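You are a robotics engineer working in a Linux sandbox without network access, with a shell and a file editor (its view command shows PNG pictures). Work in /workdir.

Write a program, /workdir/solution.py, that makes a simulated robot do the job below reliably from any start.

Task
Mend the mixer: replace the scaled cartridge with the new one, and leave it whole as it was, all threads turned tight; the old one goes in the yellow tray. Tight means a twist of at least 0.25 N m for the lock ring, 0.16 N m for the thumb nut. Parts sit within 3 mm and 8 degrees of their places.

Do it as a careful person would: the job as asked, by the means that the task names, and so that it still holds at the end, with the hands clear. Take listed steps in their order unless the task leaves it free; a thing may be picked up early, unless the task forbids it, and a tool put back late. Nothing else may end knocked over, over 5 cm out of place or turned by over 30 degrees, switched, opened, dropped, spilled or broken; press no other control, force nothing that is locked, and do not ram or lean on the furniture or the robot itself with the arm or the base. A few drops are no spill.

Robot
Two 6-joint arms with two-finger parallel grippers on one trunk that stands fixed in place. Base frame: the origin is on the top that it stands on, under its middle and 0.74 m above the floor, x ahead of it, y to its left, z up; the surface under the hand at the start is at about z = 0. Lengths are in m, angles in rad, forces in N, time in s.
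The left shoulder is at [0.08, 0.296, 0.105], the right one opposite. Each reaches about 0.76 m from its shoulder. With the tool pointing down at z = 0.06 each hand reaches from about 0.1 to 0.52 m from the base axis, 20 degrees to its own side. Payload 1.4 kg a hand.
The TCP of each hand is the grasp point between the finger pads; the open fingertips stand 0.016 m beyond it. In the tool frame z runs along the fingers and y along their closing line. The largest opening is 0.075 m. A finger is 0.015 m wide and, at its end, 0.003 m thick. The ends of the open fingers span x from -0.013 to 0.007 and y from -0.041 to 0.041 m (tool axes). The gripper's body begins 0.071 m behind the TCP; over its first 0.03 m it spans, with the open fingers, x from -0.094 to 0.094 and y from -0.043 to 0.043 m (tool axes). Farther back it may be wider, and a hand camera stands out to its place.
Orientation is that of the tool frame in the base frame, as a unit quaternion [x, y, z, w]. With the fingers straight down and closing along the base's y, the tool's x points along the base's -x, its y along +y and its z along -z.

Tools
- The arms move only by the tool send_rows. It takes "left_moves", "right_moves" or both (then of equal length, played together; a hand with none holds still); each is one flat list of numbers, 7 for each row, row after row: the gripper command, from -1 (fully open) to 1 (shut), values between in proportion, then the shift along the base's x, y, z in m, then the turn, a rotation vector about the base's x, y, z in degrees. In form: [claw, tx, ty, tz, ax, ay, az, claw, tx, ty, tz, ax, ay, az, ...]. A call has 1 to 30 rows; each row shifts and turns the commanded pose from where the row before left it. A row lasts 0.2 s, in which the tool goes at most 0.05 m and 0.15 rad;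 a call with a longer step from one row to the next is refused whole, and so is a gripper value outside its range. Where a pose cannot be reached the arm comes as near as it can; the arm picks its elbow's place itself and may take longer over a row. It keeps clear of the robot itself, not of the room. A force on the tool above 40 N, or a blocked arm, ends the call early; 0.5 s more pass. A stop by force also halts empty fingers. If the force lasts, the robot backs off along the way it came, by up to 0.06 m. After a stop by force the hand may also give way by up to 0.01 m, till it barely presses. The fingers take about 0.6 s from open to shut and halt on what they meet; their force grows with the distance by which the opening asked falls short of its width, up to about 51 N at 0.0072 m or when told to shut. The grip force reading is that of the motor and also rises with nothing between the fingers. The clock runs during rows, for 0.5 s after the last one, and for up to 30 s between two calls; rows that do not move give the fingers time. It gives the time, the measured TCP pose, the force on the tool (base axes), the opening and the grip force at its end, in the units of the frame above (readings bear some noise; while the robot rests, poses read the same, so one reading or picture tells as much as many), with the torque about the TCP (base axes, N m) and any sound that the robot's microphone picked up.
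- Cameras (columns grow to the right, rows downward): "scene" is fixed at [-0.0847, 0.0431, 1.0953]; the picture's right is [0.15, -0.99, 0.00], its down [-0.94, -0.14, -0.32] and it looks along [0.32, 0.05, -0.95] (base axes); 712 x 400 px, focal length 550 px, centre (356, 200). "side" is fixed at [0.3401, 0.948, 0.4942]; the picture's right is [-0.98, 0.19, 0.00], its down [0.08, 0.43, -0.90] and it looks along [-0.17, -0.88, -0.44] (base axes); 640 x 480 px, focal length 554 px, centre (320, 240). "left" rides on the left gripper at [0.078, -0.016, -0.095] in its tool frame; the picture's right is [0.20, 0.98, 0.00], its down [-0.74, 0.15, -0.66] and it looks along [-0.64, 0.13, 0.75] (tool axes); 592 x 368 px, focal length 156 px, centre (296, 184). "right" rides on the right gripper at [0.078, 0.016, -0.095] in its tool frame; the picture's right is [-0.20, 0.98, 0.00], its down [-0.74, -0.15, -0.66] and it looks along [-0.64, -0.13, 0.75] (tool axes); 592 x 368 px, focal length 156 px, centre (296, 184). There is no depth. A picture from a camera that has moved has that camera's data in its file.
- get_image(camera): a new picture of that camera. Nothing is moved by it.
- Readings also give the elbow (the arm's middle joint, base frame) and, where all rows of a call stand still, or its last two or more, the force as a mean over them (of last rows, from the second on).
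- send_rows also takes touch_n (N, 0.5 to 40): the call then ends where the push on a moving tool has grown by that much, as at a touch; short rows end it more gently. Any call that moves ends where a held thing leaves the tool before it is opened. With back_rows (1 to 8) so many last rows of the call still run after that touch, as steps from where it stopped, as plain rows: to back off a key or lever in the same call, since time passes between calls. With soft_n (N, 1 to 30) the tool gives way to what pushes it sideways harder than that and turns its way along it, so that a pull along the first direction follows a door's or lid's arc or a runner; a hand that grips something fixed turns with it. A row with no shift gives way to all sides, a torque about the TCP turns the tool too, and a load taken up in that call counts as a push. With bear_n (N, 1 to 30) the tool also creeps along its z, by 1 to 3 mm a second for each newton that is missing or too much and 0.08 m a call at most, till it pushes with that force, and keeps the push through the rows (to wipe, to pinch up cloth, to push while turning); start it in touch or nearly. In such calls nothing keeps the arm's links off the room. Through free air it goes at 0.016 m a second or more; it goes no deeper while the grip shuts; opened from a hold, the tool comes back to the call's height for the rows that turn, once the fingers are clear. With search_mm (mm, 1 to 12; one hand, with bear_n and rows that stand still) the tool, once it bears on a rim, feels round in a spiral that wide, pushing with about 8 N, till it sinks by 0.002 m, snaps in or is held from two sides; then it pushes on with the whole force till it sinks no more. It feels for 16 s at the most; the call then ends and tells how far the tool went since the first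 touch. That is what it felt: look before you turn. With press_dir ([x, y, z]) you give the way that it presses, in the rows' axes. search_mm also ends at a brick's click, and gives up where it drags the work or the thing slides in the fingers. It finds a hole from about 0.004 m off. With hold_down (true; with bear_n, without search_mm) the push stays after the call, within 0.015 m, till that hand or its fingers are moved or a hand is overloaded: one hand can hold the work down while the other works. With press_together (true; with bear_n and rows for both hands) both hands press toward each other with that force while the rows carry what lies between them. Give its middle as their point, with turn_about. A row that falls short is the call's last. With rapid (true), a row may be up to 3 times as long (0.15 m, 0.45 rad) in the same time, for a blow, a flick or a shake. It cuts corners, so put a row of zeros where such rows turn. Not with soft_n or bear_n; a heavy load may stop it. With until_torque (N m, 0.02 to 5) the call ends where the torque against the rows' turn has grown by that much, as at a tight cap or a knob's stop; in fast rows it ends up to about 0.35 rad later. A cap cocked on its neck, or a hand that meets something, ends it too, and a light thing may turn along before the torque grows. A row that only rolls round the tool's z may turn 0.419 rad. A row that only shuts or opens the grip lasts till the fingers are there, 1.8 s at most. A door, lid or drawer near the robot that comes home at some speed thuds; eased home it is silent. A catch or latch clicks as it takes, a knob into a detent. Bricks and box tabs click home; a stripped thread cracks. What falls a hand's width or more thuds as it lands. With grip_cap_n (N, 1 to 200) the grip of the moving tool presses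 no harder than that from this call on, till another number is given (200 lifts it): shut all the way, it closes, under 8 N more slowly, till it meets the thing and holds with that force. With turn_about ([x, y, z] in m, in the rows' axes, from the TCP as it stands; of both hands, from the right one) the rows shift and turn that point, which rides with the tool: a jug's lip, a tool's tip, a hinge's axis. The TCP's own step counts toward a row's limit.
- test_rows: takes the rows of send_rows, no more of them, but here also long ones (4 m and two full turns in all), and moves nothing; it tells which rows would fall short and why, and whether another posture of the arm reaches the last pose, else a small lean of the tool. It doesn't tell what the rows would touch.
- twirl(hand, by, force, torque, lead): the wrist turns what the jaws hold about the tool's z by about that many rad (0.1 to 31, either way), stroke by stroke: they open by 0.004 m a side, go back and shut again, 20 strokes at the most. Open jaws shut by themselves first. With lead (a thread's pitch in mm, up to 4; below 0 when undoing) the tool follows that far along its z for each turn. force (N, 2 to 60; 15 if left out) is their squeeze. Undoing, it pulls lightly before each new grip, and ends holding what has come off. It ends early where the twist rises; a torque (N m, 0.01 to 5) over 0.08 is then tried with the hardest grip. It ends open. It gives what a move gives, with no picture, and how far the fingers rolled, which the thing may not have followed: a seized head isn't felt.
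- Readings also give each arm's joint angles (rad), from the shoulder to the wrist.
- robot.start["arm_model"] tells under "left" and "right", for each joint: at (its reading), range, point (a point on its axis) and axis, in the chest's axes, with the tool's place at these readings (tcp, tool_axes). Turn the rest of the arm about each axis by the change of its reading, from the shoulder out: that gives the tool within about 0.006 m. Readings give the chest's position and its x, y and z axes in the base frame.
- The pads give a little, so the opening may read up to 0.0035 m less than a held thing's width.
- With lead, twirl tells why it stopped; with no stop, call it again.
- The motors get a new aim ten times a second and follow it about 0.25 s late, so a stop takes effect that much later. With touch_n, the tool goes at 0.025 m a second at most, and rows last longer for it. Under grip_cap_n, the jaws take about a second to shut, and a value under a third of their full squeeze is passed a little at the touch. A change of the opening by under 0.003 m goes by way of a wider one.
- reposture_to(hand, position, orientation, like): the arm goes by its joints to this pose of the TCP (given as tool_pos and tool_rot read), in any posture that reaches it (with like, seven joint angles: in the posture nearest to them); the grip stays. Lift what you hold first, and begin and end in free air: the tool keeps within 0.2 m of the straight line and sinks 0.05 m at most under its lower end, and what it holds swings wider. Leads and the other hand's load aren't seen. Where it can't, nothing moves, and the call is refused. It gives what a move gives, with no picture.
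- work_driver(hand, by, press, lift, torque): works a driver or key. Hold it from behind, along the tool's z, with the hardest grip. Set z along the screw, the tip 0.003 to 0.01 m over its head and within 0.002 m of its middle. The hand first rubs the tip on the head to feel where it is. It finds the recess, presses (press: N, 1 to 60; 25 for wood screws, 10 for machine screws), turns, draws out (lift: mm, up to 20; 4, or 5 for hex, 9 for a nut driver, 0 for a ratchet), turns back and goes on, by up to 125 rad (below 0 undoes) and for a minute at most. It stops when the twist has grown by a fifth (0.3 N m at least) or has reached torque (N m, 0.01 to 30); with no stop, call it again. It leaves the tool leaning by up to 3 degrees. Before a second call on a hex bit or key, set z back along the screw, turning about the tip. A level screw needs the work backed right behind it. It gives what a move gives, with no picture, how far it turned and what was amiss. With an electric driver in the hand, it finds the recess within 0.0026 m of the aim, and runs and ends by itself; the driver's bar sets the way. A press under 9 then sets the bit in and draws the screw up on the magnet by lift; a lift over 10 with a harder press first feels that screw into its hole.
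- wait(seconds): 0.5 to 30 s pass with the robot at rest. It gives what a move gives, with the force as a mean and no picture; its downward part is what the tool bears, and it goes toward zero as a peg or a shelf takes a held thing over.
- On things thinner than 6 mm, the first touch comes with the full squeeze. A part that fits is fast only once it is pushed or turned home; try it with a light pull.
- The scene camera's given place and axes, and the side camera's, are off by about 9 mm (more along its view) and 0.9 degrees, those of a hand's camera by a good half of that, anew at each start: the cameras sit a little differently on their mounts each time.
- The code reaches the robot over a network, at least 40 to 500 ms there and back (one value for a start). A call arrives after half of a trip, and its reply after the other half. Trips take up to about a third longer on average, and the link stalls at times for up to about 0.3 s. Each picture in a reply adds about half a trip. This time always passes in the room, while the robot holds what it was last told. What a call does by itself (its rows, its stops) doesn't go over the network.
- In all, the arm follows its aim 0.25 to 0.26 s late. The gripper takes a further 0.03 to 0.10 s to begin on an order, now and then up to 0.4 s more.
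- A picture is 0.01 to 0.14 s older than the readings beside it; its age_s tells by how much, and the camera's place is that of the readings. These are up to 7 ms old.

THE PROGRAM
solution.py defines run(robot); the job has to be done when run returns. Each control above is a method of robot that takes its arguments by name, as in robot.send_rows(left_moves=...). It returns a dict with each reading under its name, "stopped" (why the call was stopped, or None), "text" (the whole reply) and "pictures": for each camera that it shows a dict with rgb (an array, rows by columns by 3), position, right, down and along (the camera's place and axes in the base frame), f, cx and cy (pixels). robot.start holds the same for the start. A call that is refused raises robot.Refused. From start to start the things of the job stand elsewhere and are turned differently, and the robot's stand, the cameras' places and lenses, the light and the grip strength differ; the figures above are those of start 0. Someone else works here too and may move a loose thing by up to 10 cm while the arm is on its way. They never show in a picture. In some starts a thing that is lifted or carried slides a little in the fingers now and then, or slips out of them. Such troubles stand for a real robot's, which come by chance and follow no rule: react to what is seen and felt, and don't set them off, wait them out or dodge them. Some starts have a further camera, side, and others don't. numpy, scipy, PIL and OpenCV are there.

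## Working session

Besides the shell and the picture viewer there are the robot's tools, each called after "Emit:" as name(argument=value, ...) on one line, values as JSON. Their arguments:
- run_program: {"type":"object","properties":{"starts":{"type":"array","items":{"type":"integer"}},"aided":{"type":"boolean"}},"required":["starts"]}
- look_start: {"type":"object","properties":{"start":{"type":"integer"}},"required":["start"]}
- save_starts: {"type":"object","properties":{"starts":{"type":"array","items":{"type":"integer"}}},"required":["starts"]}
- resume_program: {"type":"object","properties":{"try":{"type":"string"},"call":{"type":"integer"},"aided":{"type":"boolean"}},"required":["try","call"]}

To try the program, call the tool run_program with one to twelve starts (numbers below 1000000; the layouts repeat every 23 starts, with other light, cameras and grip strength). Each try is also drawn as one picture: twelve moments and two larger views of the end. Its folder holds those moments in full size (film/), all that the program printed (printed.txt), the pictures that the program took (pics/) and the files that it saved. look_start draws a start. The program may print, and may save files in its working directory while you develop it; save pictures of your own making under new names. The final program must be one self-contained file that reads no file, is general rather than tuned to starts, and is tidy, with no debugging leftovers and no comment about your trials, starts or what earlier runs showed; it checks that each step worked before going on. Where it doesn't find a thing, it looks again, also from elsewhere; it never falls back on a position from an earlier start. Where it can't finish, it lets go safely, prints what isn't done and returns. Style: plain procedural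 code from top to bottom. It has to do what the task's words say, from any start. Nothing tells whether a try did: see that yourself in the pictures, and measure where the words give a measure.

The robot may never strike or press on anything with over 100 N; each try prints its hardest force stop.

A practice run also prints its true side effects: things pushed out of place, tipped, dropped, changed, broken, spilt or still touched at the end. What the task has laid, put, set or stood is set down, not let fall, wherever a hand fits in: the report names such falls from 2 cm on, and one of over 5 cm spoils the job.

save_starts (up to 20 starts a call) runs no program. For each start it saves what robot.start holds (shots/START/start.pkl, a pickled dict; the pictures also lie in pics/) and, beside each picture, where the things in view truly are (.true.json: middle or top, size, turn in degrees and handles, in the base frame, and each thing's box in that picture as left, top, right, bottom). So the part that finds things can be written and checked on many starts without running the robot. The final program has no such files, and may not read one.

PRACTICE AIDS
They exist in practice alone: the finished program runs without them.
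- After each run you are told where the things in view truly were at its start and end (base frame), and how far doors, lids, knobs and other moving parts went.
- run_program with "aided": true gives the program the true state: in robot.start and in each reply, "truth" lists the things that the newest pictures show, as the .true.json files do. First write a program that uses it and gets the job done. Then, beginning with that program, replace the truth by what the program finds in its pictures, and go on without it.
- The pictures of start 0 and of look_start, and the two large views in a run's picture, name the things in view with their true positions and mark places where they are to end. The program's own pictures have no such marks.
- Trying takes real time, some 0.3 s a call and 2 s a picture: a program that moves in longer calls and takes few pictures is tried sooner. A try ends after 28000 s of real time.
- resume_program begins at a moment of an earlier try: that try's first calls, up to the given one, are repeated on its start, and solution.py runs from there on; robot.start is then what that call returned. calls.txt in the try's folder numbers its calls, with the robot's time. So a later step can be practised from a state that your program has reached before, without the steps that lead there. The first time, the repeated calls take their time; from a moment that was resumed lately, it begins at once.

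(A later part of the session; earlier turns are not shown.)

Emit:
run_program(starts=[3054,3060,3061,3062,3063,3064,3065,3066,3067,3068,3069,3070])

```text
start 3054: the program ran to its end; ended at 1389 s after 734 calls; force stops 0; side effects: none; picture: runs/052_start3054/film.png
truly, at the start (base frame, m): new cartridge middle [0.229, 0.058, 0.043], turned 152.0 degrees; mixer handle middle [0.308, 0.15, 0.136], turned -90.0 degrees; cover dome middle [0.34, 0.15, 0.109], turned -90.0 degrees; thumb nut middle [0.34, 0.15, 0.154], turned -90.0 degrees; yellow tray top [0.338, -0.129, 0.004], turned -96.0 degrees; scrap tray middle [0.338, -0.129, 0.013], turned -96.0 degrees; leaflet middle [0.608, 0.369, 0.133], turned -106.0 degrees
truly, at the end (base frame, m): new cartridge middle [0.339, 0.149, 0.113], turned -90.0 degrees; mixer handle middle [0.309, 0.15, 0.136], turned -90.0 degrees; cover dome middle [0.34, 0.15, 0.109], turned -90.0 degrees; thumb nut middle [0.34, 0.15, 0.154], turned -20.0 degrees; scaled cartridge middle [0.332, -0.118, 0.047], turned -118.0 degrees; yellow tray top [0.338, -0.129, 0.004], turned -96.0 degrees; scrap tray middle [0.338, -0.129, 0.013], turned -96.0 degrees
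The mixer is mended.

start 3060: the program ran to its end; ended at 1271 s after 716 calls; force stops 0; side effects: none; picture: runs/052_start3060/film.png
truly, at the start (base frame, m): new cartridge middle [0.16, 0.007, 0.043], turned -179.0 degrees; mixer handle middle [0.308, 0.15, 0.136], turned -90.0 degrees; cover dome middle [0.34, 0.15, 0.109], turned -90.0 degrees; thumb nut middle [0.34, 0.15, 0.154], turned -90.0 degrees; yellow tray top [0.227, -0.153, 0.004], turned -1.0 degrees; scrap tray middle [0.227, -0.153, 0.013], turned -1.0 degrees; leaflet middle [0.63, 0.463, 0.133], turned -89.0 degrees
truly, at the end (base frame, m): new cartridge middle [0.339, 0.15, 0.113], turned -87.0 degrees; mixer handle middle [0.309, 0.149, 0.136], turned -89.0 degrees; cover dome middle [0.34, 0.15, 0.109], turned -92.0 degrees; thumb nut middle [0.34, 0.15, 0.154], turned -18.0 degrees; scaled cartridge middle [0.218, -0.153, 0.047], turned -133.0 degrees; yellow tray top [0.227, -0.153, 0.004], turned -1.0 degrees; scrap tray middle [0.227, -0.153, 0.013], turned -1.0 degrees
The mixer is mended.

start 3061: the program ran to its end; ended at 1217 s after 716 calls; force stops 0; side effects: none; picture: runs/052_start3061/film.png
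truly, at the start (base frame, m): new cartridge middle [0.253, 0.122, 0.043], turned -122.0 degrees; mixer handle middle [0.309, 0.256, 0.136], turned -103.0 degrees; cover dome middle [0.34, 0.25, 0.109], turned -90.0 degrees; thumb nut middle [0.34, 0.25, 0.154], turned -93.0 degrees; yellow tray top [0.334, -0.095, 0.004], turned -52.0 degrees; scrap tray middle [0.334, -0.095, 0.013], turned -52.0 degrees; leaflet middle [0.604, 0.61, 0.133], turned -103.0 degrees
truly, at the end (base frame, m): new cartridge middle [0.338, 0.25, 0.113], turned -92.0 degrees; mixer handle middle [0.308, 0.251, 0.136], turned -92.0 degrees; cover dome middle [0.34, 0.25, 0.109], turned -90.0 degrees; thumb nut middle [0.34, 0.25, 0.154], turned -18.0 degrees; scaled cartridge middle [0.335, -0.09, 0.047], turned -140.0 degrees; yellow tray top [0.335, -0.095, 0.004], turned -52.0 degrees; scrap tray middle [0.335, -0.095, 0.013], turned -52.0 degrees
The mixer is mended.

start 3062: the program ran to its end; ended at 1526 s after 767 calls; force stops 0; side effects: none; picture: runs/052_start3062/film.png
truly, at the start (base frame, m): new cartridge middle [0.159, 0.041, 0.043], turned 97.0 degrees; mixer handle middle [0.258, 0.15, 0.136], turned -90.0 degrees; cover dome middle [0.29, 0.15, 0.109], turned -90.0 degrees; thumb nut middle [0.29, 0.15, 0.154], turned -90.0 degrees; yellow tray top [0.172, -0.124, 0.004], turned -125.0 degrees; leaflet middle [0.463, 0.473, 0.133], turned -89.0 degrees; scrap tray middle [0.172, -0.124, 0.013], turned -125.0 degrees
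truly, at the end (base frame, m): new cartridge middle [0.228, 0.718, 0.043], turned -21.0 degrees; limit collar middle [0.024, 0.679, 0.005], turned 38.0 degrees; mixer handle middle [0.21, 0.397, 0.007], turned -97.0 degrees; lock ring middle [0.15, 0.725, 0.008], turned -17.0 degrees; cover dome middle [0.174, 0.613, 0.017], turned 15.0 degrees; thumb nut middle [0.1, 0.65, 0.008], turned 61.0 degrees; scaled cartridge middle [0.173, -0.124, 0.047], turned -131.0 degrees; yellow tray top [0.172, -0.124, 0.004], turned -125.0 degrees; leaflet middle [0.463, 0.473, 0.133], turned -89.0 degrees; scrap tray middle [0.172, -0.124, 0.013], turned -125.0 degrees
Mishap: the handle slipped out of the fingers.
Mishap: the handle slipped out of the fingers.
Mishap: the handle is out of reach.
Mishap: the handle is out of reach.
Mishap: the handle is out of reach.
Mishap: the handle is out of reach.
Mishap: the handle is out of reach.
Mishap: the handle is out of reach.
Mishap: the handle is out of reach.
Mishap: the handle is out of reach.
Stopped: too many mishaps with the handle.
Not done: remove the handle, put on the new cartridge, put on the lock ring, put on the limit collar, put on the cover dome, put on the handle, put on the thumb nut, straighten the handle.

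start 3063: the program ran to its end; ended at 1474 s after 731 calls; force stops 0; side effects: none; picture: runs/052_start3063/film.png
truly, at the start (base frame, m): new cartridge middle [0.268, 0.161, 0.043], turned 77.0 degrees; mixer handle middle [0.309, 0.256, 0.136], turned -103.0 degrees; cover dome middle [0.34, 0.25, 0.109], turned -90.0 degrees; thumb nut middle [0.34, 0.25, 0.154], turned -93.0 degrees; yellow tray top [0.274, 0.046, 0.004], turned -85.0 degrees; scrap tray middle [0.274, 0.046, 0.013], turned -85.0 degrees; leaflet middle [0.643, 0.561, 0.133], turned -96.0 degrees
truly, at the end (base frame, m): new cartridge middle [0.339, 0.25, 0.113], turned -93.0 degrees; mixer handle middle [0.309, 0.251, 0.136], turned -93.0 degrees; cover dome middle [0.34, 0.25, 0.109], turned -94.0 degrees; thumb nut middle [0.34, 0.25, 0.154], turned -16.0 degrees; scaled cartridge middle [0.276, 0.044, 0.047], turned -132.0 degrees; yellow tray top [0.274, 0.046, 0.004], turned -85.0 degrees
The mixer is mended.

start 3064: the program ran to its end; ended at 1219 s after 728 calls; force stops 0; side effects: none; picture: runs/052_start3064/film.png
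truly, at the start (base frame, m): new cartridge middle [0.153, 0.063, 0.043], turned 59.0 degrees; mixer handle middle [0.258, 0.15, 0.136], turned -90.0 degrees; cover dome middle [0.29, 0.15, 0.109], turned -90.0 degrees; thumb nut middle [0.29, 0.15, 0.154], turned -90.0 degrees; yellow tray top [0.283, -0.192, 0.004], turned -70.0 degrees; leaflet middle [0.577, 0.334, 0.133], turned -78.0 degrees; scrap tray middle [0.283, -0.192, 0.013], turned -70.0 degrees
truly, at the end (base frame, m): new cartridge middle [0.289, 0.15, 0.113], turned -91.0 degrees; mixer handle middle [0.259, 0.15, 0.136], turned -91.0 degrees; cover dome middle [0.29, 0.15, 0.109], turned -90.0 degrees; thumb nut middle [0.29, 0.15, 0.154], turned -20.0 degrees; scaled cartridge middle [0.282, -0.187, 0.047], turned -122.0 degrees; yellow tray top [0.283, -0.192, 0.004], turned -70.0 degrees; scrap tray middle [0.283, -0.192, 0.013], turned -70.0 degrees
The mixer is mended.

start 3065: the program ran to its end; ended at 1337 s after 759 calls; force stops 0; side effects: none; picture: runs/052_start3065/film.png
truly, at the start (base frame, m): new cartridge middle [0.163, 0.121, 0.043], turned -105.0 degrees; mixer handle middle [0.258, 0.15, 0.136], turned -90.0 degrees; cover dome middle [0.29, 0.15, 0.109], turned -90.0 degrees; thumb nut middle [0.29, 0.15, 0.154], turned -90.0 degrees; yellow tray top [0.143, -0.083, 0.004], turned -14.0 degrees; leaflet middle [0.502, 0.412, 0.133], turned -72.0 degrees; scrap tray middle [0.143, -0.083, 0.013], turned -14.0 degrees
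truly, at the end (base frame, m): new cartridge middle [0.288, 0.15, 0.113], turned -92.0 degrees; mixer handle middle [0.258, 0.151, 0.136], turned -91.0 degrees; cover dome middle [0.29, 0.15, 0.109], turned -92.0 degrees; thumb nut middle [0.29, 0.15, 0.154], turned -22.0 degrees; scaled cartridge middle [0.145, -0.085, 0.047], turned -133.0 degrees; yellow tray top [0.143, -0.083, 0.004], turned -14.0 degrees; leaflet middle [0.502, 0.412, 0.133], turned -72.0 degrees; scrap tray middle [0.143, -0.083, 0.013], turned -14.0 degrees
Mishap: the handle slipped out of the fingers.
The mixer is mended.

start 3066: the program ran to its end; ended at 1237 s after 828 calls; force stops 0; side effects: mt finial on the floor; picture: runs/052_start3066/film.png
truly, at the start (base frame, m): new cartridge middle [0.191, 0.152, 0.043], turned -133.0 degrees; mixer handle middle [0.258, 0.2, 0.136], turned -90.0 degrees; cover dome middle [0.29, 0.2, 0.109], turned -90.0 degrees; thumb nut middle [0.29, 0.2, 0.154], turned -90.0 degrees; yellow tray top [0.194, -0.118, 0.004], turned -104.0 degrees; leaflet middle [0.57, 0.496, 0.133], turned -104.0 degrees; scrap tray middle [0.194, -0.118, 0.013], turned -104.0 degrees
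truly, at the end (base frame, m): new cartridge middle [0.191, 0.152, 0.043], turned -133.0 degrees; limit collar middle [-0.011, 0.724, 0.005], turned 34.0 degrees; mixer handle middle [0.176, 0.617, 0.007], turned -21.0 degrees; lock ring middle [0.118, 0.716, 0.008], turned -32.0 degrees; cover dome middle [0.006, 0.624, 0.017], turned 34.0 degrees; thumb nut middle [0.338, 1.803, -0.728], turned -54.0 degrees; scaled cartridge middle [0.192, -0.119, 0.047], turned -139.0 degrees; yellow tray top [0.194, -0.118, 0.004], turned -104.0 degrees; scrap tray middle [0.194, -0.118, 0.013], turned -104.0 degrees; leaflet middle [0.57, 0.496, 0.133], turned -104.0 degrees
Mishap: the thumb nut slipped out of the fingers.
Mishap: the thumb nut is not to be seen.
Mishap: the thumb nut is not to be seen.
Mishap: the thumb nut is not to be seen.
Mishap: the thumb nut is not to be seen.
Mishap: the thumb nut is not to be seen.
Mishap: the thumb nut is not to be seen.
Mishap: the thumb nut is not to be seen.
Mishap: the thumb nut is not to be seen.
Mishap: the thumb nut is not to be seen.
Stopped: too many mishaps with the thumb nut.
Not done: remove the thumb nut, put on the new cartridge, put on the lock ring, put on the limit collar, put on the cover dome, put on the handle, put on the thumb nut, straighten the handle.

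start 3067: the program ran to its end; ended at 1238 s after 761 calls; force stops 0; side effects: none; picture: runs/052_start3067/film.png
truly, at the start (base frame, m): new cartridge middle [0.303, -0.066, 0.043], turned 37.0 degrees; mixer handle middle [0.308, 0.2, 0.136], turned -90.0 degrees; cover dome middle [0.34, 0.2, 0.109], turned -90.0 degrees; thumb nut middle [0.34, 0.2, 0.154], turned -90.0 degrees; yellow tray top [0.226, 0.095, 0.004], turned 6.0 degrees; leaflet middle [0.559, 0.448, 0.133], turned -92.0 degrees; scrap tray middle [0.226, 0.095, 0.013], turned 6.0 degrees
truly, at the end (base frame, m): new cartridge middle [0.339, 0.2, 0.113], turned -89.0 degrees; mixer handle middle [0.309, 0.2, 0.136], turned -90.0 degrees; cover dome middle [0.34, 0.2, 0.109], turned -91.0 degrees; thumb nut middle [0.34, 0.2, 0.154], turned -15.0 degrees; scaled cartridge middle [0.227, 0.096, 0.047], turned -121.0 degrees; yellow tray top [0.226, 0.095, 0.004], turned 6.0 degrees; leaflet middle [0.559, 0.448, 0.133], turned -92.0 degrees
The mixer is mended.

start 3068: the program ran to its end; ended at 1249 s after 757 calls; force stops 0; side effects: none; picture: runs/052_start3068/film.png
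truly, at the start (base frame, m): new cartridge middle [0.15, 0.11, 0.043], turned 139.0 degrees; mixer handle middle [0.308, 0.15, 0.136], turned -90.0 degrees; cover dome middle [0.34, 0.15, 0.109], turned -90.0 degrees; thumb nut middle [0.34, 0.15, 0.154], turned -90.0 degrees; yellow tray top [0.263, -0.071, 0.004], turned -100.0 degrees; leaflet middle [0.506, 0.518, 0.133], turned -88.0 degrees; scrap tray middle [0.263, -0.071, 0.013], turned -100.0 degrees
truly, at the end (base frame, m): new cartridge middle [0.339, 0.15, 0.113], turned -88.0 degrees; mixer handle middle [0.309, 0.149, 0.136], turned -89.0 degrees; cover dome middle [0.34, 0.15, 0.109], turned -96.0 degrees; thumb nut middle [0.34, 0.15, 0.154], turned -19.0 degrees; scaled cartridge middle [0.264, -0.073, 0.047], turned -122.0 degrees; yellow tray top [0.263, -0.071, 0.004], turned -100.0 degrees; leaflet middle [0.506, 0.518, 0.133], turned -88.0 degrees; scrap tray middle [0.263, -0.071, 0.013], turned -100.0 degrees
Mishap: the lock ring slipped out of the fingers.
The mixer is mended.

start 3069: the program ran to its end; ended at 1160 s after 715 calls; force stops 0; side effects: none; picture: runs/052_start3069/film.png
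truly, at the start (base frame, m): new cartridge middle [0.154, 0.024, 0.043], turned -135.0 degrees; mixer handle middle [0.258, 0.2, 0.136], turned -90.0 degrees; cover dome middle [0.29, 0.2, 0.109], turned -90.0 degrees; thumb nut middle [0.29, 0.2, 0.154], turned -90.0 degrees; yellow tray top [0.307, -0.107, 0.004], turned -69.0 degrees; leaflet middle [0.604, 0.383, 0.133], turned -88.0 degrees; scrap tray middle [0.307, -0.107, 0.013], turned -69.0 degrees
truly, at the end (base frame, m): new cartridge middle [0.289, 0.2, 0.113], turned -91.0 degrees; mixer handle middle [0.259, 0.201, 0.136], turned -91.0 degrees; cover dome middle [0.29, 0.2, 0.109], turned -91.0 degrees; thumb nut middle [0.29, 0.2, 0.154], turned -20.0 degrees; scaled cartridge middle [0.31, -0.106, 0.047], turned -125.0 degrees; yellow tray top [0.307, -0.107, 0.004], turned -69.0 degrees; scrap tray middle [0.307, -0.107, 0.013], turned -69.0 degrees
The mixer is mended.

start 3070: the program ran to its end; ended at 1188 s after 699 calls; force stops 0; side effects: none; picture: runs/052_start3070/film.png
truly, at the start (base frame, m): new cartridge middle [0.271, 0.016, 0.043], turned -73.0 degrees; mixer handle middle [0.308, 0.15, 0.136], turned -90.0 degrees; cover dome middle [0.34, 0.15, 0.109], turned -90.0 degrees; thumb nut middle [0.34, 0.15, 0.154], turned -90.0 degrees; yellow tray top [0.224, -0.082, 0.004], turned 175.0 degrees; scrap tray middle [0.224, -0.082, 0.013], turned 175.0 degrees; leaflet middle [0.488, 0.545, 0.133], turned -104.0 degrees
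truly, at the end (base frame, m): new cartridge middle [0.339, 0.15, 0.113], turned -88.0 degrees; mixer handle middle [0.309, 0.149, 0.136], turned -89.0 degrees; cover dome middle [0.34, 0.15, 0.109], turned -90.0 degrees; thumb nut middle [0.34, 0.15, 0.154], turned -22.0 degrees; scaled cartridge middle [0.224, -0.084, 0.047], turned -130.0 degrees; yellow tray top [0.224, -0.082, 0.004], turned 175.0 degrees; leaflet middle [0.488, 0.545, 0.133], turned -104.0 degrees; scrap tray middle [0.224, -0.082, 0.013], turned 175.0 degrees
The mixer is mended.
```

```bash
cd /workdir; ls; cmp solution.py final_v52.py && echo same; ls runs | tail -15
```

```text
b.sh
dev
final_v39.py
final_v43.py
final_v45.py
final_v48.py
final_v52.py
mk.sh
pics
runs
shots
solution.py
src
src_v26
src_v28
src_v30
src_v39
src_v43
src_v45
src_v48
src_v52
start0
tools
v
same
050_start3058
050_start3059
051_start3054
052_start3054
052_start3060
052_start3061
052_start3062
052_start3063
052_start3064
052_start3065
052_start3066
052_start3067
052_start3068
052_start3069
052_start3070
```

```bash
cd /workdir; cat runs/052_start3062/printed.txt; ls runs/052_start3062 runs/052_start3062/pics | tail -40; cat runs/052_start3066/printed.txt
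```

```text
Mishap: the handle slipped out of the fingers.
Mishap: the handle slipped out of the fingers.
Mishap: the handle is out of reach.
Mishap: the handle is out of reach.
Mishap: the handle is out of reach.
Mishap: the handle is out of reach.
Mishap: the handle is out of reach.
Mishap: the handle is out of reach.
Mishap: the handle is out of reach.
Mishap: the handle is out of reach.
Stopped: too many mishaps with the handle.
Not done: remove the handle, put on the new cartridge, put on the lock ring, put on the limit collar, put on the cover dome, put on the handle, put on the thumb nut, straighten the handle.
716_left.json
716_left.png
721_left.json
721_left.png
728_left.json
728_left.png
736_left.json
736_left.png
745_left.json
745_left.png
748_left.json
748_left.png
761_left.json
761_left.png
763_left.json
763_left.png
766_left.json
766_left.png
773_left.json
773_left.png
786_left.json
786_left.png
789_left.json
789_left.png
795_left.json
795_left.png
798_left.json
798_left.png
804_left.json
804_left.png
807_left.json
807_left.png
814_left.json
814_left.png
817_left.json
817_left.png
823_left.json
823_left.png
826_left.json
826_left.png
Mishap: the thumb nut slipped out of the fingers.
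Mishap: the thumb nut is not to be seen.
Mishap: the thumb nut is not to be seen.
Mishap: the thumb nut is not to be seen.
Mishap: the thumb nut is not to be seen.
Mishap: the thumb nut is not to be seen.
Mishap: the thumb nut is not to be seen.
Mishap: the thumb nut is not to be seen.
Mishap: the thumb nut is not to be seen.
Mishap: the thumb nut is not to be seen.
Stopped: too many mishaps with the thumb nut.
Not done: remove the thumb nut, put on the new cartridge, put on the lock ring, put on the limit collar, put on the cover dome, put on the handle, put on the thumb nut, straighten the handle.
```

```bash
cd /workdir; cat src/1_arm.py
```

```text
"""Replace the cartridge of a mixer tap, using the left arm and its camera.

The arm is soft and its readings are off, so its errors are estimated from the outline of the
mixer's base plate, its aim leads it by the joints' friction, and every contact is made by pressing
gently until the hand stops sinking. Lengths are in m, angles in rad.
"""
from contextlib import suppress
from itertools import product
from types import SimpleNamespace

import cv2
import numpy as np
from scipy.ndimage import gaussian_filter1d
from scipy.optimize import least_squares
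from scipy.spatial import ConvexHull
from scipy.spatial.transform import Rotation

deg = np.radians
UP = np.array([0., 0., 1.])
JOINTS = [0, 1, 3, 4, 5, 6]          # the entries of a joint reading that are real joints
FINGERTIP = np.array([0., 0., .014])  # from the TCP; "the hand" always means this point
FULL_OPENING = .075
FULL_GRIP = 200
LEAN = deg(13)                       # the wrist reaches above the mixer only with the tool leaning
STRAIGHTEST = .55                    # the elbow's reading at the longest reach that is used
FRICTION = np.array([.004, .0145, .015, .012, .009, .009])   # how far each joint stops short of its aim
SAG = np.array([0, .0023, .003, .0012, 0, 0])                # and how far it hangs
TRAVEL_HEIGHT = .19
TRAVEL_RADIUS = .26

# What is estimated: offsets of joints 2 to 6, tilt of the arm's foot (2), its height, the mixer's
# x, y and turn, and the play of each joint at the moment of the newest picture.
LASTING = 11
ESTIMATE_START = np.r_[.008, .008, -.04, 0, 0, 0, -.022, -.002, np.zeros(9)]
ESTIMATE_SPREAD = np.r_[.012, .012, .03, .02, .06, .008, .01, .004, .015, .015, .1,
                        .003, .001, .001, .002, .002, .002]

now = SimpleNamespace()              # everything known about the arm and the work


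class Stuck(Exception):
    """A step cannot be done."""


class Mishap(Stuck):
    """A step went wrong in a way that allows another try."""


# ---------------------------------------------------------------- geometry

def turn(vector):
    return Rotation.from_rotvec(vector).as_matrix()


def turn_vector(matrix):
    return Rotation.from_matrix(matrix).as_rotvec()


def spin(yaw):
    return turn(UP * yaw)


def tool_axes(yaw, lean=LEAN):
    """Fingers down, leaning outward along the heading `yaw` and closing across it."""
    return spin(yaw) @ turn([0, -lean, 0]) @ np.diag([-1., 1., -1.])


def heading(axes):
    return np.arctan2(-axes[0, 1], axes[1, 1])


def wrap(angle):
    return (angle + np.pi) % (2 * np.pi) - np.pi


def at_height(point, z):
    return np.array([point[0], point[1], z])


def around_arm(radius, azimuth, z):
    return now.foot + [radius * np.cos(azimuth), radius * np.sin(azimuth), z]


def azimuth_of(point):
    return np.arctan2(point[1] - now.foot[1], point[0] - now.foot[0])


def apart(a, b):
    return np.hypot(a[0] - b[0], a[1] - b[1])


def nearest_rotation(matrix):
    u, _, vt = np.linalg.svd(np.array(matrix, float))
    return u @ vt


# ---------------------------------------------------------------- kinematics

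def read_model(start):
    model, chest = start["arm_model"]["left"], np.array(start["chest position"])
    axes = np.array(model["axis"])[JOINTS]
    now.joint_axes = axes / np.linalg.norm(axes, axis=1, keepdims=True)
    now.joint_points = np.array(model["point"])[JOINTS] + chest
    now.home = np.array(model["at"])[JOINTS]
    now.home_pose = np.array(model["tcp"]) + chest, nearest_rotation(model["tool_axes"]).T
    now.limits = np.array(model["range"])[JOINTS].T
    now.foot = at_height(now.joint_points[0], 0)


def forward(q):
    """Position, axes and Jacobian of the TCP as the robot itself reckons them."""
    rotation, shift, axes, points = np.eye(3), np.zeros(3), [], []
    for axis, point, step in zip(now.joint_axes, now.joint_points,
                                 turn(now.joint_axes * (q - now.home)[:, None])):
        axes.append(rotation @ axis)
        points.append(rotation @ point + shift)
        rotation = rotation @ step
        shift = points[-1] - rotation @ point
    tcp = rotation @ now.home_pose[0] + shift
    jacobian = np.hstack([np.cross(axes, tcp - np.array(points)), axes]).T
    return tcp, rotation @ now.home_pose[1], jacobian


def inverse(position, axes, q):
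    q = np.array(q, float)
    for _ in range(60):
        p, r, jacobian = forward(q)
        error = np.r_[position - p, turn_vector(axes @ r.T)]
        if np.abs(error).max() < 1e-6:
            break
        step = np.linalg.solve(jacobian.T @ jacobian + 1e-6 * np.eye(6), jacobian.T @ error)
        q += step * min(1, .4 / np.abs(step).max())
    q[5] = wrap(q[5])
    return q


def arm_errors(estimate):
    return np.r_[0, estimate[:5]] + estimate[LASTING:], turn([estimate[5], estimate[6], 0]), UP * estimate[7]


def hand(q=None, estimate=None):
    """Where the fingertips truly are, and the tool's axes."""
    offsets, tilt, rise = arm_errors(now.estimate if estimate is None else estimate)
    p, r, _ = forward((now.q if q is None else q) + offsets)
    return tilt @ (p + r @ FINGERTIP - now.foot) + now.foot + rise, tilt @ r


def within_limits(q, margin=.006):
    return np.clip(q, now.limits[0] + margin, now.limits[1] - margin)


def joints_for(position, axes, q=None):
    """Joint readings that put the hand there. Where the arm cannot, the tool leans outward more."""
    if q is None:
        q = now.home + np.r_[azimuth_of(now.home_pose[0]) - azimuth_of(position), np.zeros(5)]
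    offsets, tilt, rise = arm_errors(now.estimate)
    position, axes, q = tilt.T @ (position - now.foot - rise) + now.foot, tilt.T @ axes, q + offsets
    across = spin(azimuth_of(position))[:, 1]
    for _ in range(25):
        found = inverse(position - axes @ FINGERTIP, axes, q)
        if found[2] < STRAIGHTEST or np.linalg.norm(forward(found)[0] + axes @ FINGERTIP - position) > 1e-4:
            more = .04
        else:
            q, more = found, .55 * (found[3] - offsets[3] - (now.limits[1, 3] - .05))
        if more < 5e-5:
            break
        axes = turn(-more * across) @ axes
    if more > .02 or np.any(q != within_limits(q, -.3)):
        raise Mishap(f"the arm cannot reach {np.round(position, 2)}")
    return q - offsets


def through(poses, q=None):
    path = [now.q if q is None else q]
    for position, axes in poses:
        path.append(joints_for(position, axes, path[-1]))
    return path[1:]


def descent(position, axes, height, step):
    """The path from a height straight down to a pose."""
    above = at_height(position, max(height, position[2]))
    points = np.linspace(above, position, int(np.ceil((above[2] - position[2]) / step)) + 1)
    return through(((point, axes) for point in points), joints_for(above, axes))


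def reachable(position, axes):
    """Whether the hand can take a pose, and come down to it smoothly."""
    try:
        q = joints_for(position, axes)
        return (np.all(q == within_limits(q, .02)) and np.linalg.norm(turn_vector(hand(q)[1] @ axes.T)) < deg(1)
                and np.abs(np.diff(descent(position, axes, TRAVEL_HEIGHT + .01, .02) + [q], axis=0)).max() < .3)
    except Mishap:
        return False


# ---------------------------------------------------------------- motion

def note_reading(reply):
    now.reading = reply
    now.q = inverse(np.array(reply["left_tool_pos"]), Rotation.from_quat(reply["left_tool_rot"]).as_matrix(),
                    np.array(reply["left_joint angles"])[JOINTS])


def opening():
    return now.reading["left_gripper_width"]


def twist():
    return now.reading["left_ft_torque"][2]


def reposture(side, position, axes, **options):
    note_reading(now.robot.reposture_to(hand=side, position=[float(v) for v in position],
                                        orientation=Rotation.from_matrix(axes).as_quat().tolist(), **options))


def check_hold():
    """Notice from the opening that the held part has slipped out, or that a cartridge hangs by its spindle."""
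    if now.held and opening() < now.held.width - .004:
        part, (p, r) = now.held.part, hand()
        if opening() > .002 and part in (OLD, NEW) and not part.form.tilt:
            now.held.width = opening()
            now.held.position -= r.T @ UP * (top(part.form.solid) - part.form.grip[2])
            raise Mishap(f"the {part.name} slid in the fingers")
        now.held, part.place = None, (at_height(p, 0), spin(heading(r)))
        raise Mishap(f"the {part.name} slipped out of the fingers")


def send(rows, **options):
    """Play rows. True if all of them were played."""
    for first in range(0, len(rows), 30):
        note_reading(now.robot.send_rows(left_moves=np.ravel(rows[first:first + 30]).tolist(),
                                         grip_cap_n=now.squeeze, **options))
        now.heard += now.reading["text"]
        if now.reading["stopped"] or "out of reach" in now.reading["text"]:
            now.aim = now.q
            return False
    return True


def leading(goal, start, lead):
    """How far the aim has to lead each joint that is to move. The shoulder's load grows with the reach."""
    load = np.r_[1, apart(forward(goal)[0], now.foot) / .3, 1, 1, 1, 1]
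    return np.where(np.abs(goal - start) > 7e-4, (np.sign(goal - start) * FRICTION - SAG) * load, lead)


def settle(q):
    """Go to joint readings close by. This sets the aim absolutely, whereas rows only shift it."""
    aim = within_limits(q + leading(q, now.q, np.clip(now.aim - now.q, -.7 * FRICTION, .7 * FRICTION)), .03)
    try:
        reposture("left", *forward(aim)[:2], like=np.insert(aim, 2, 0).tolist())
    except now.robot.Refused:
        follow([q])
        return
    now.aim = now.q if now.reading["stopped"] else aim
    check_hold()


def follow(path):
    """Go through joint readings; a plain number in the path is an opening for the fingers."""
    rows, aim, at = [], now.aim, now.q
    lead = aim - at
    for item in path:
        if np.isscalar(item):
            rows += [[now.claw] + [0] * 6] * bool(rows)
            now.claw = float(np.clip(1 - 2 * item / FULL_OPENING, -1, 1))
            rows.append([now.claw] + [0] * 6)
            continue
        lead, at = leading(item, at, lead), np.where(np.abs(item - at) > 7e-4, item, at)
        goal = within_limits(at + lead)
        (p0, r0, _), (p1, r1, _) = forward(aim), forward(goal)
        shift, rotation = p1 - p0, turn_vector(r1 @ r0.T)
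        count = int(max(np.linalg.norm(shift) / .049, np.linalg.norm(rotation) / .149)) + 1
        rows += [[now.claw, *shift / count, *np.degrees(rotation) / count]] * count
        aim = goal
    now.aim = aim
    done = send(rows + [[now.claw] + [0] * 6])
    check_hold()
    return done


def straight(position, axes, step):
    p, r = hand()
    rotation = turn_vector(axes @ r.T)
    count = int(max(np.linalg.norm(position - p) / step, np.linalg.norm(rotation) / .1)) + 1
    return through((p + (position - p) * t, turn(rotation * t) @ r) for t in np.arange(1, count + 1) / count)


def arc(position, first, last):
    """The hand's path for turning about the upright through `position` between two headings."""
    count = int(abs(last - first) / .125) + 1
    return through((position, tool_axes(yaw)) for yaw in np.linspace(first, last, count + 1)[1:])


def sweep(first, last):
    """An even path between two joint readings."""
    count = int(np.linalg.norm(last - first) / .125) + 1
    return list(np.linspace(first, last, count + 1)[1:])


def go(position, axes, step=.02):
    return follow(straight(position, axes, step))


def nudge(position, axes, tries=1):
    for _ in range(tries):
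        settle(joints_for(position, axes, now.q))
        if np.linalg.norm(hand()[0] - position) < .002:
            break


def grip(width, squeeze=FULL_GRIP):
    now.squeeze = squeeze
    follow([width])


def rise(height=TRAVEL_HEIGHT):
    p, r = hand()
    if p[2] < height - .01 and not go(at_height(p, height), r, .012) and hand()[0][2] < height - .02:
        raise Stuck("the hand is caught")


def travel(position, axes):
    """Go over everything on the table to a pose, coming down to it from above."""
    now.estimate[LASTING:] = 0
    for _ in range(2):
        rise()
        down = descent(position, axes, TRAVEL_HEIGHT, .025)
        stops = [now.q, down[0]]
        azimuths = azimuth_of(hand()[0]), azimuth_of(position)
        if max(azimuths) > 0 and min(azimuths) < deg(55) and abs(azimuths[1] - azimuths[0]) > deg(25):
            inner = sorted(np.clip(deg([0, 50]), min(azimuths), max(azimuths)), key=lambda a: abs(a - azimuths[0]))
            stops[1:1] = [joints_for(around_arm(TRAVEL_RADIUS, a, TRAVEL_HEIGHT), tool_axes(a)) for a in inner]
        if follow([q for first, last in zip(stops, stops[1:]) for q in sweep(first, last)] + down[1:]):
            return nudge(position, axes)
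        relax()
    raise Mishap(f"the arm cannot get to {np.round(position, 2)}")


def swivel(position, axes):
    """Turn the wrist at the present height, the way that it can turn, then sink slowly to a pose."""
    down = descent(position, axes, hand()[0][2], .008)
    follow(sweep(now.q, down[0]) + down)


def press_down(position, axes, lowest=-.02, push=.0065):
    """Sink along the upright through `position` until something stops the hand, which then presses
    with about 1 N for each mm of `push`. False if nothing did above the height `lowest`."""
    while hand()[0][2] > lowest:
        before = hand()[0][2]
        go(at_height(position, before - push), axes, .005)
        if before - hand()[0][2] < .002:
            return True
    return False


def relax():
    """Stay in place and stop pressing."""
    now.aim = now.q
    settle(now.q)
```

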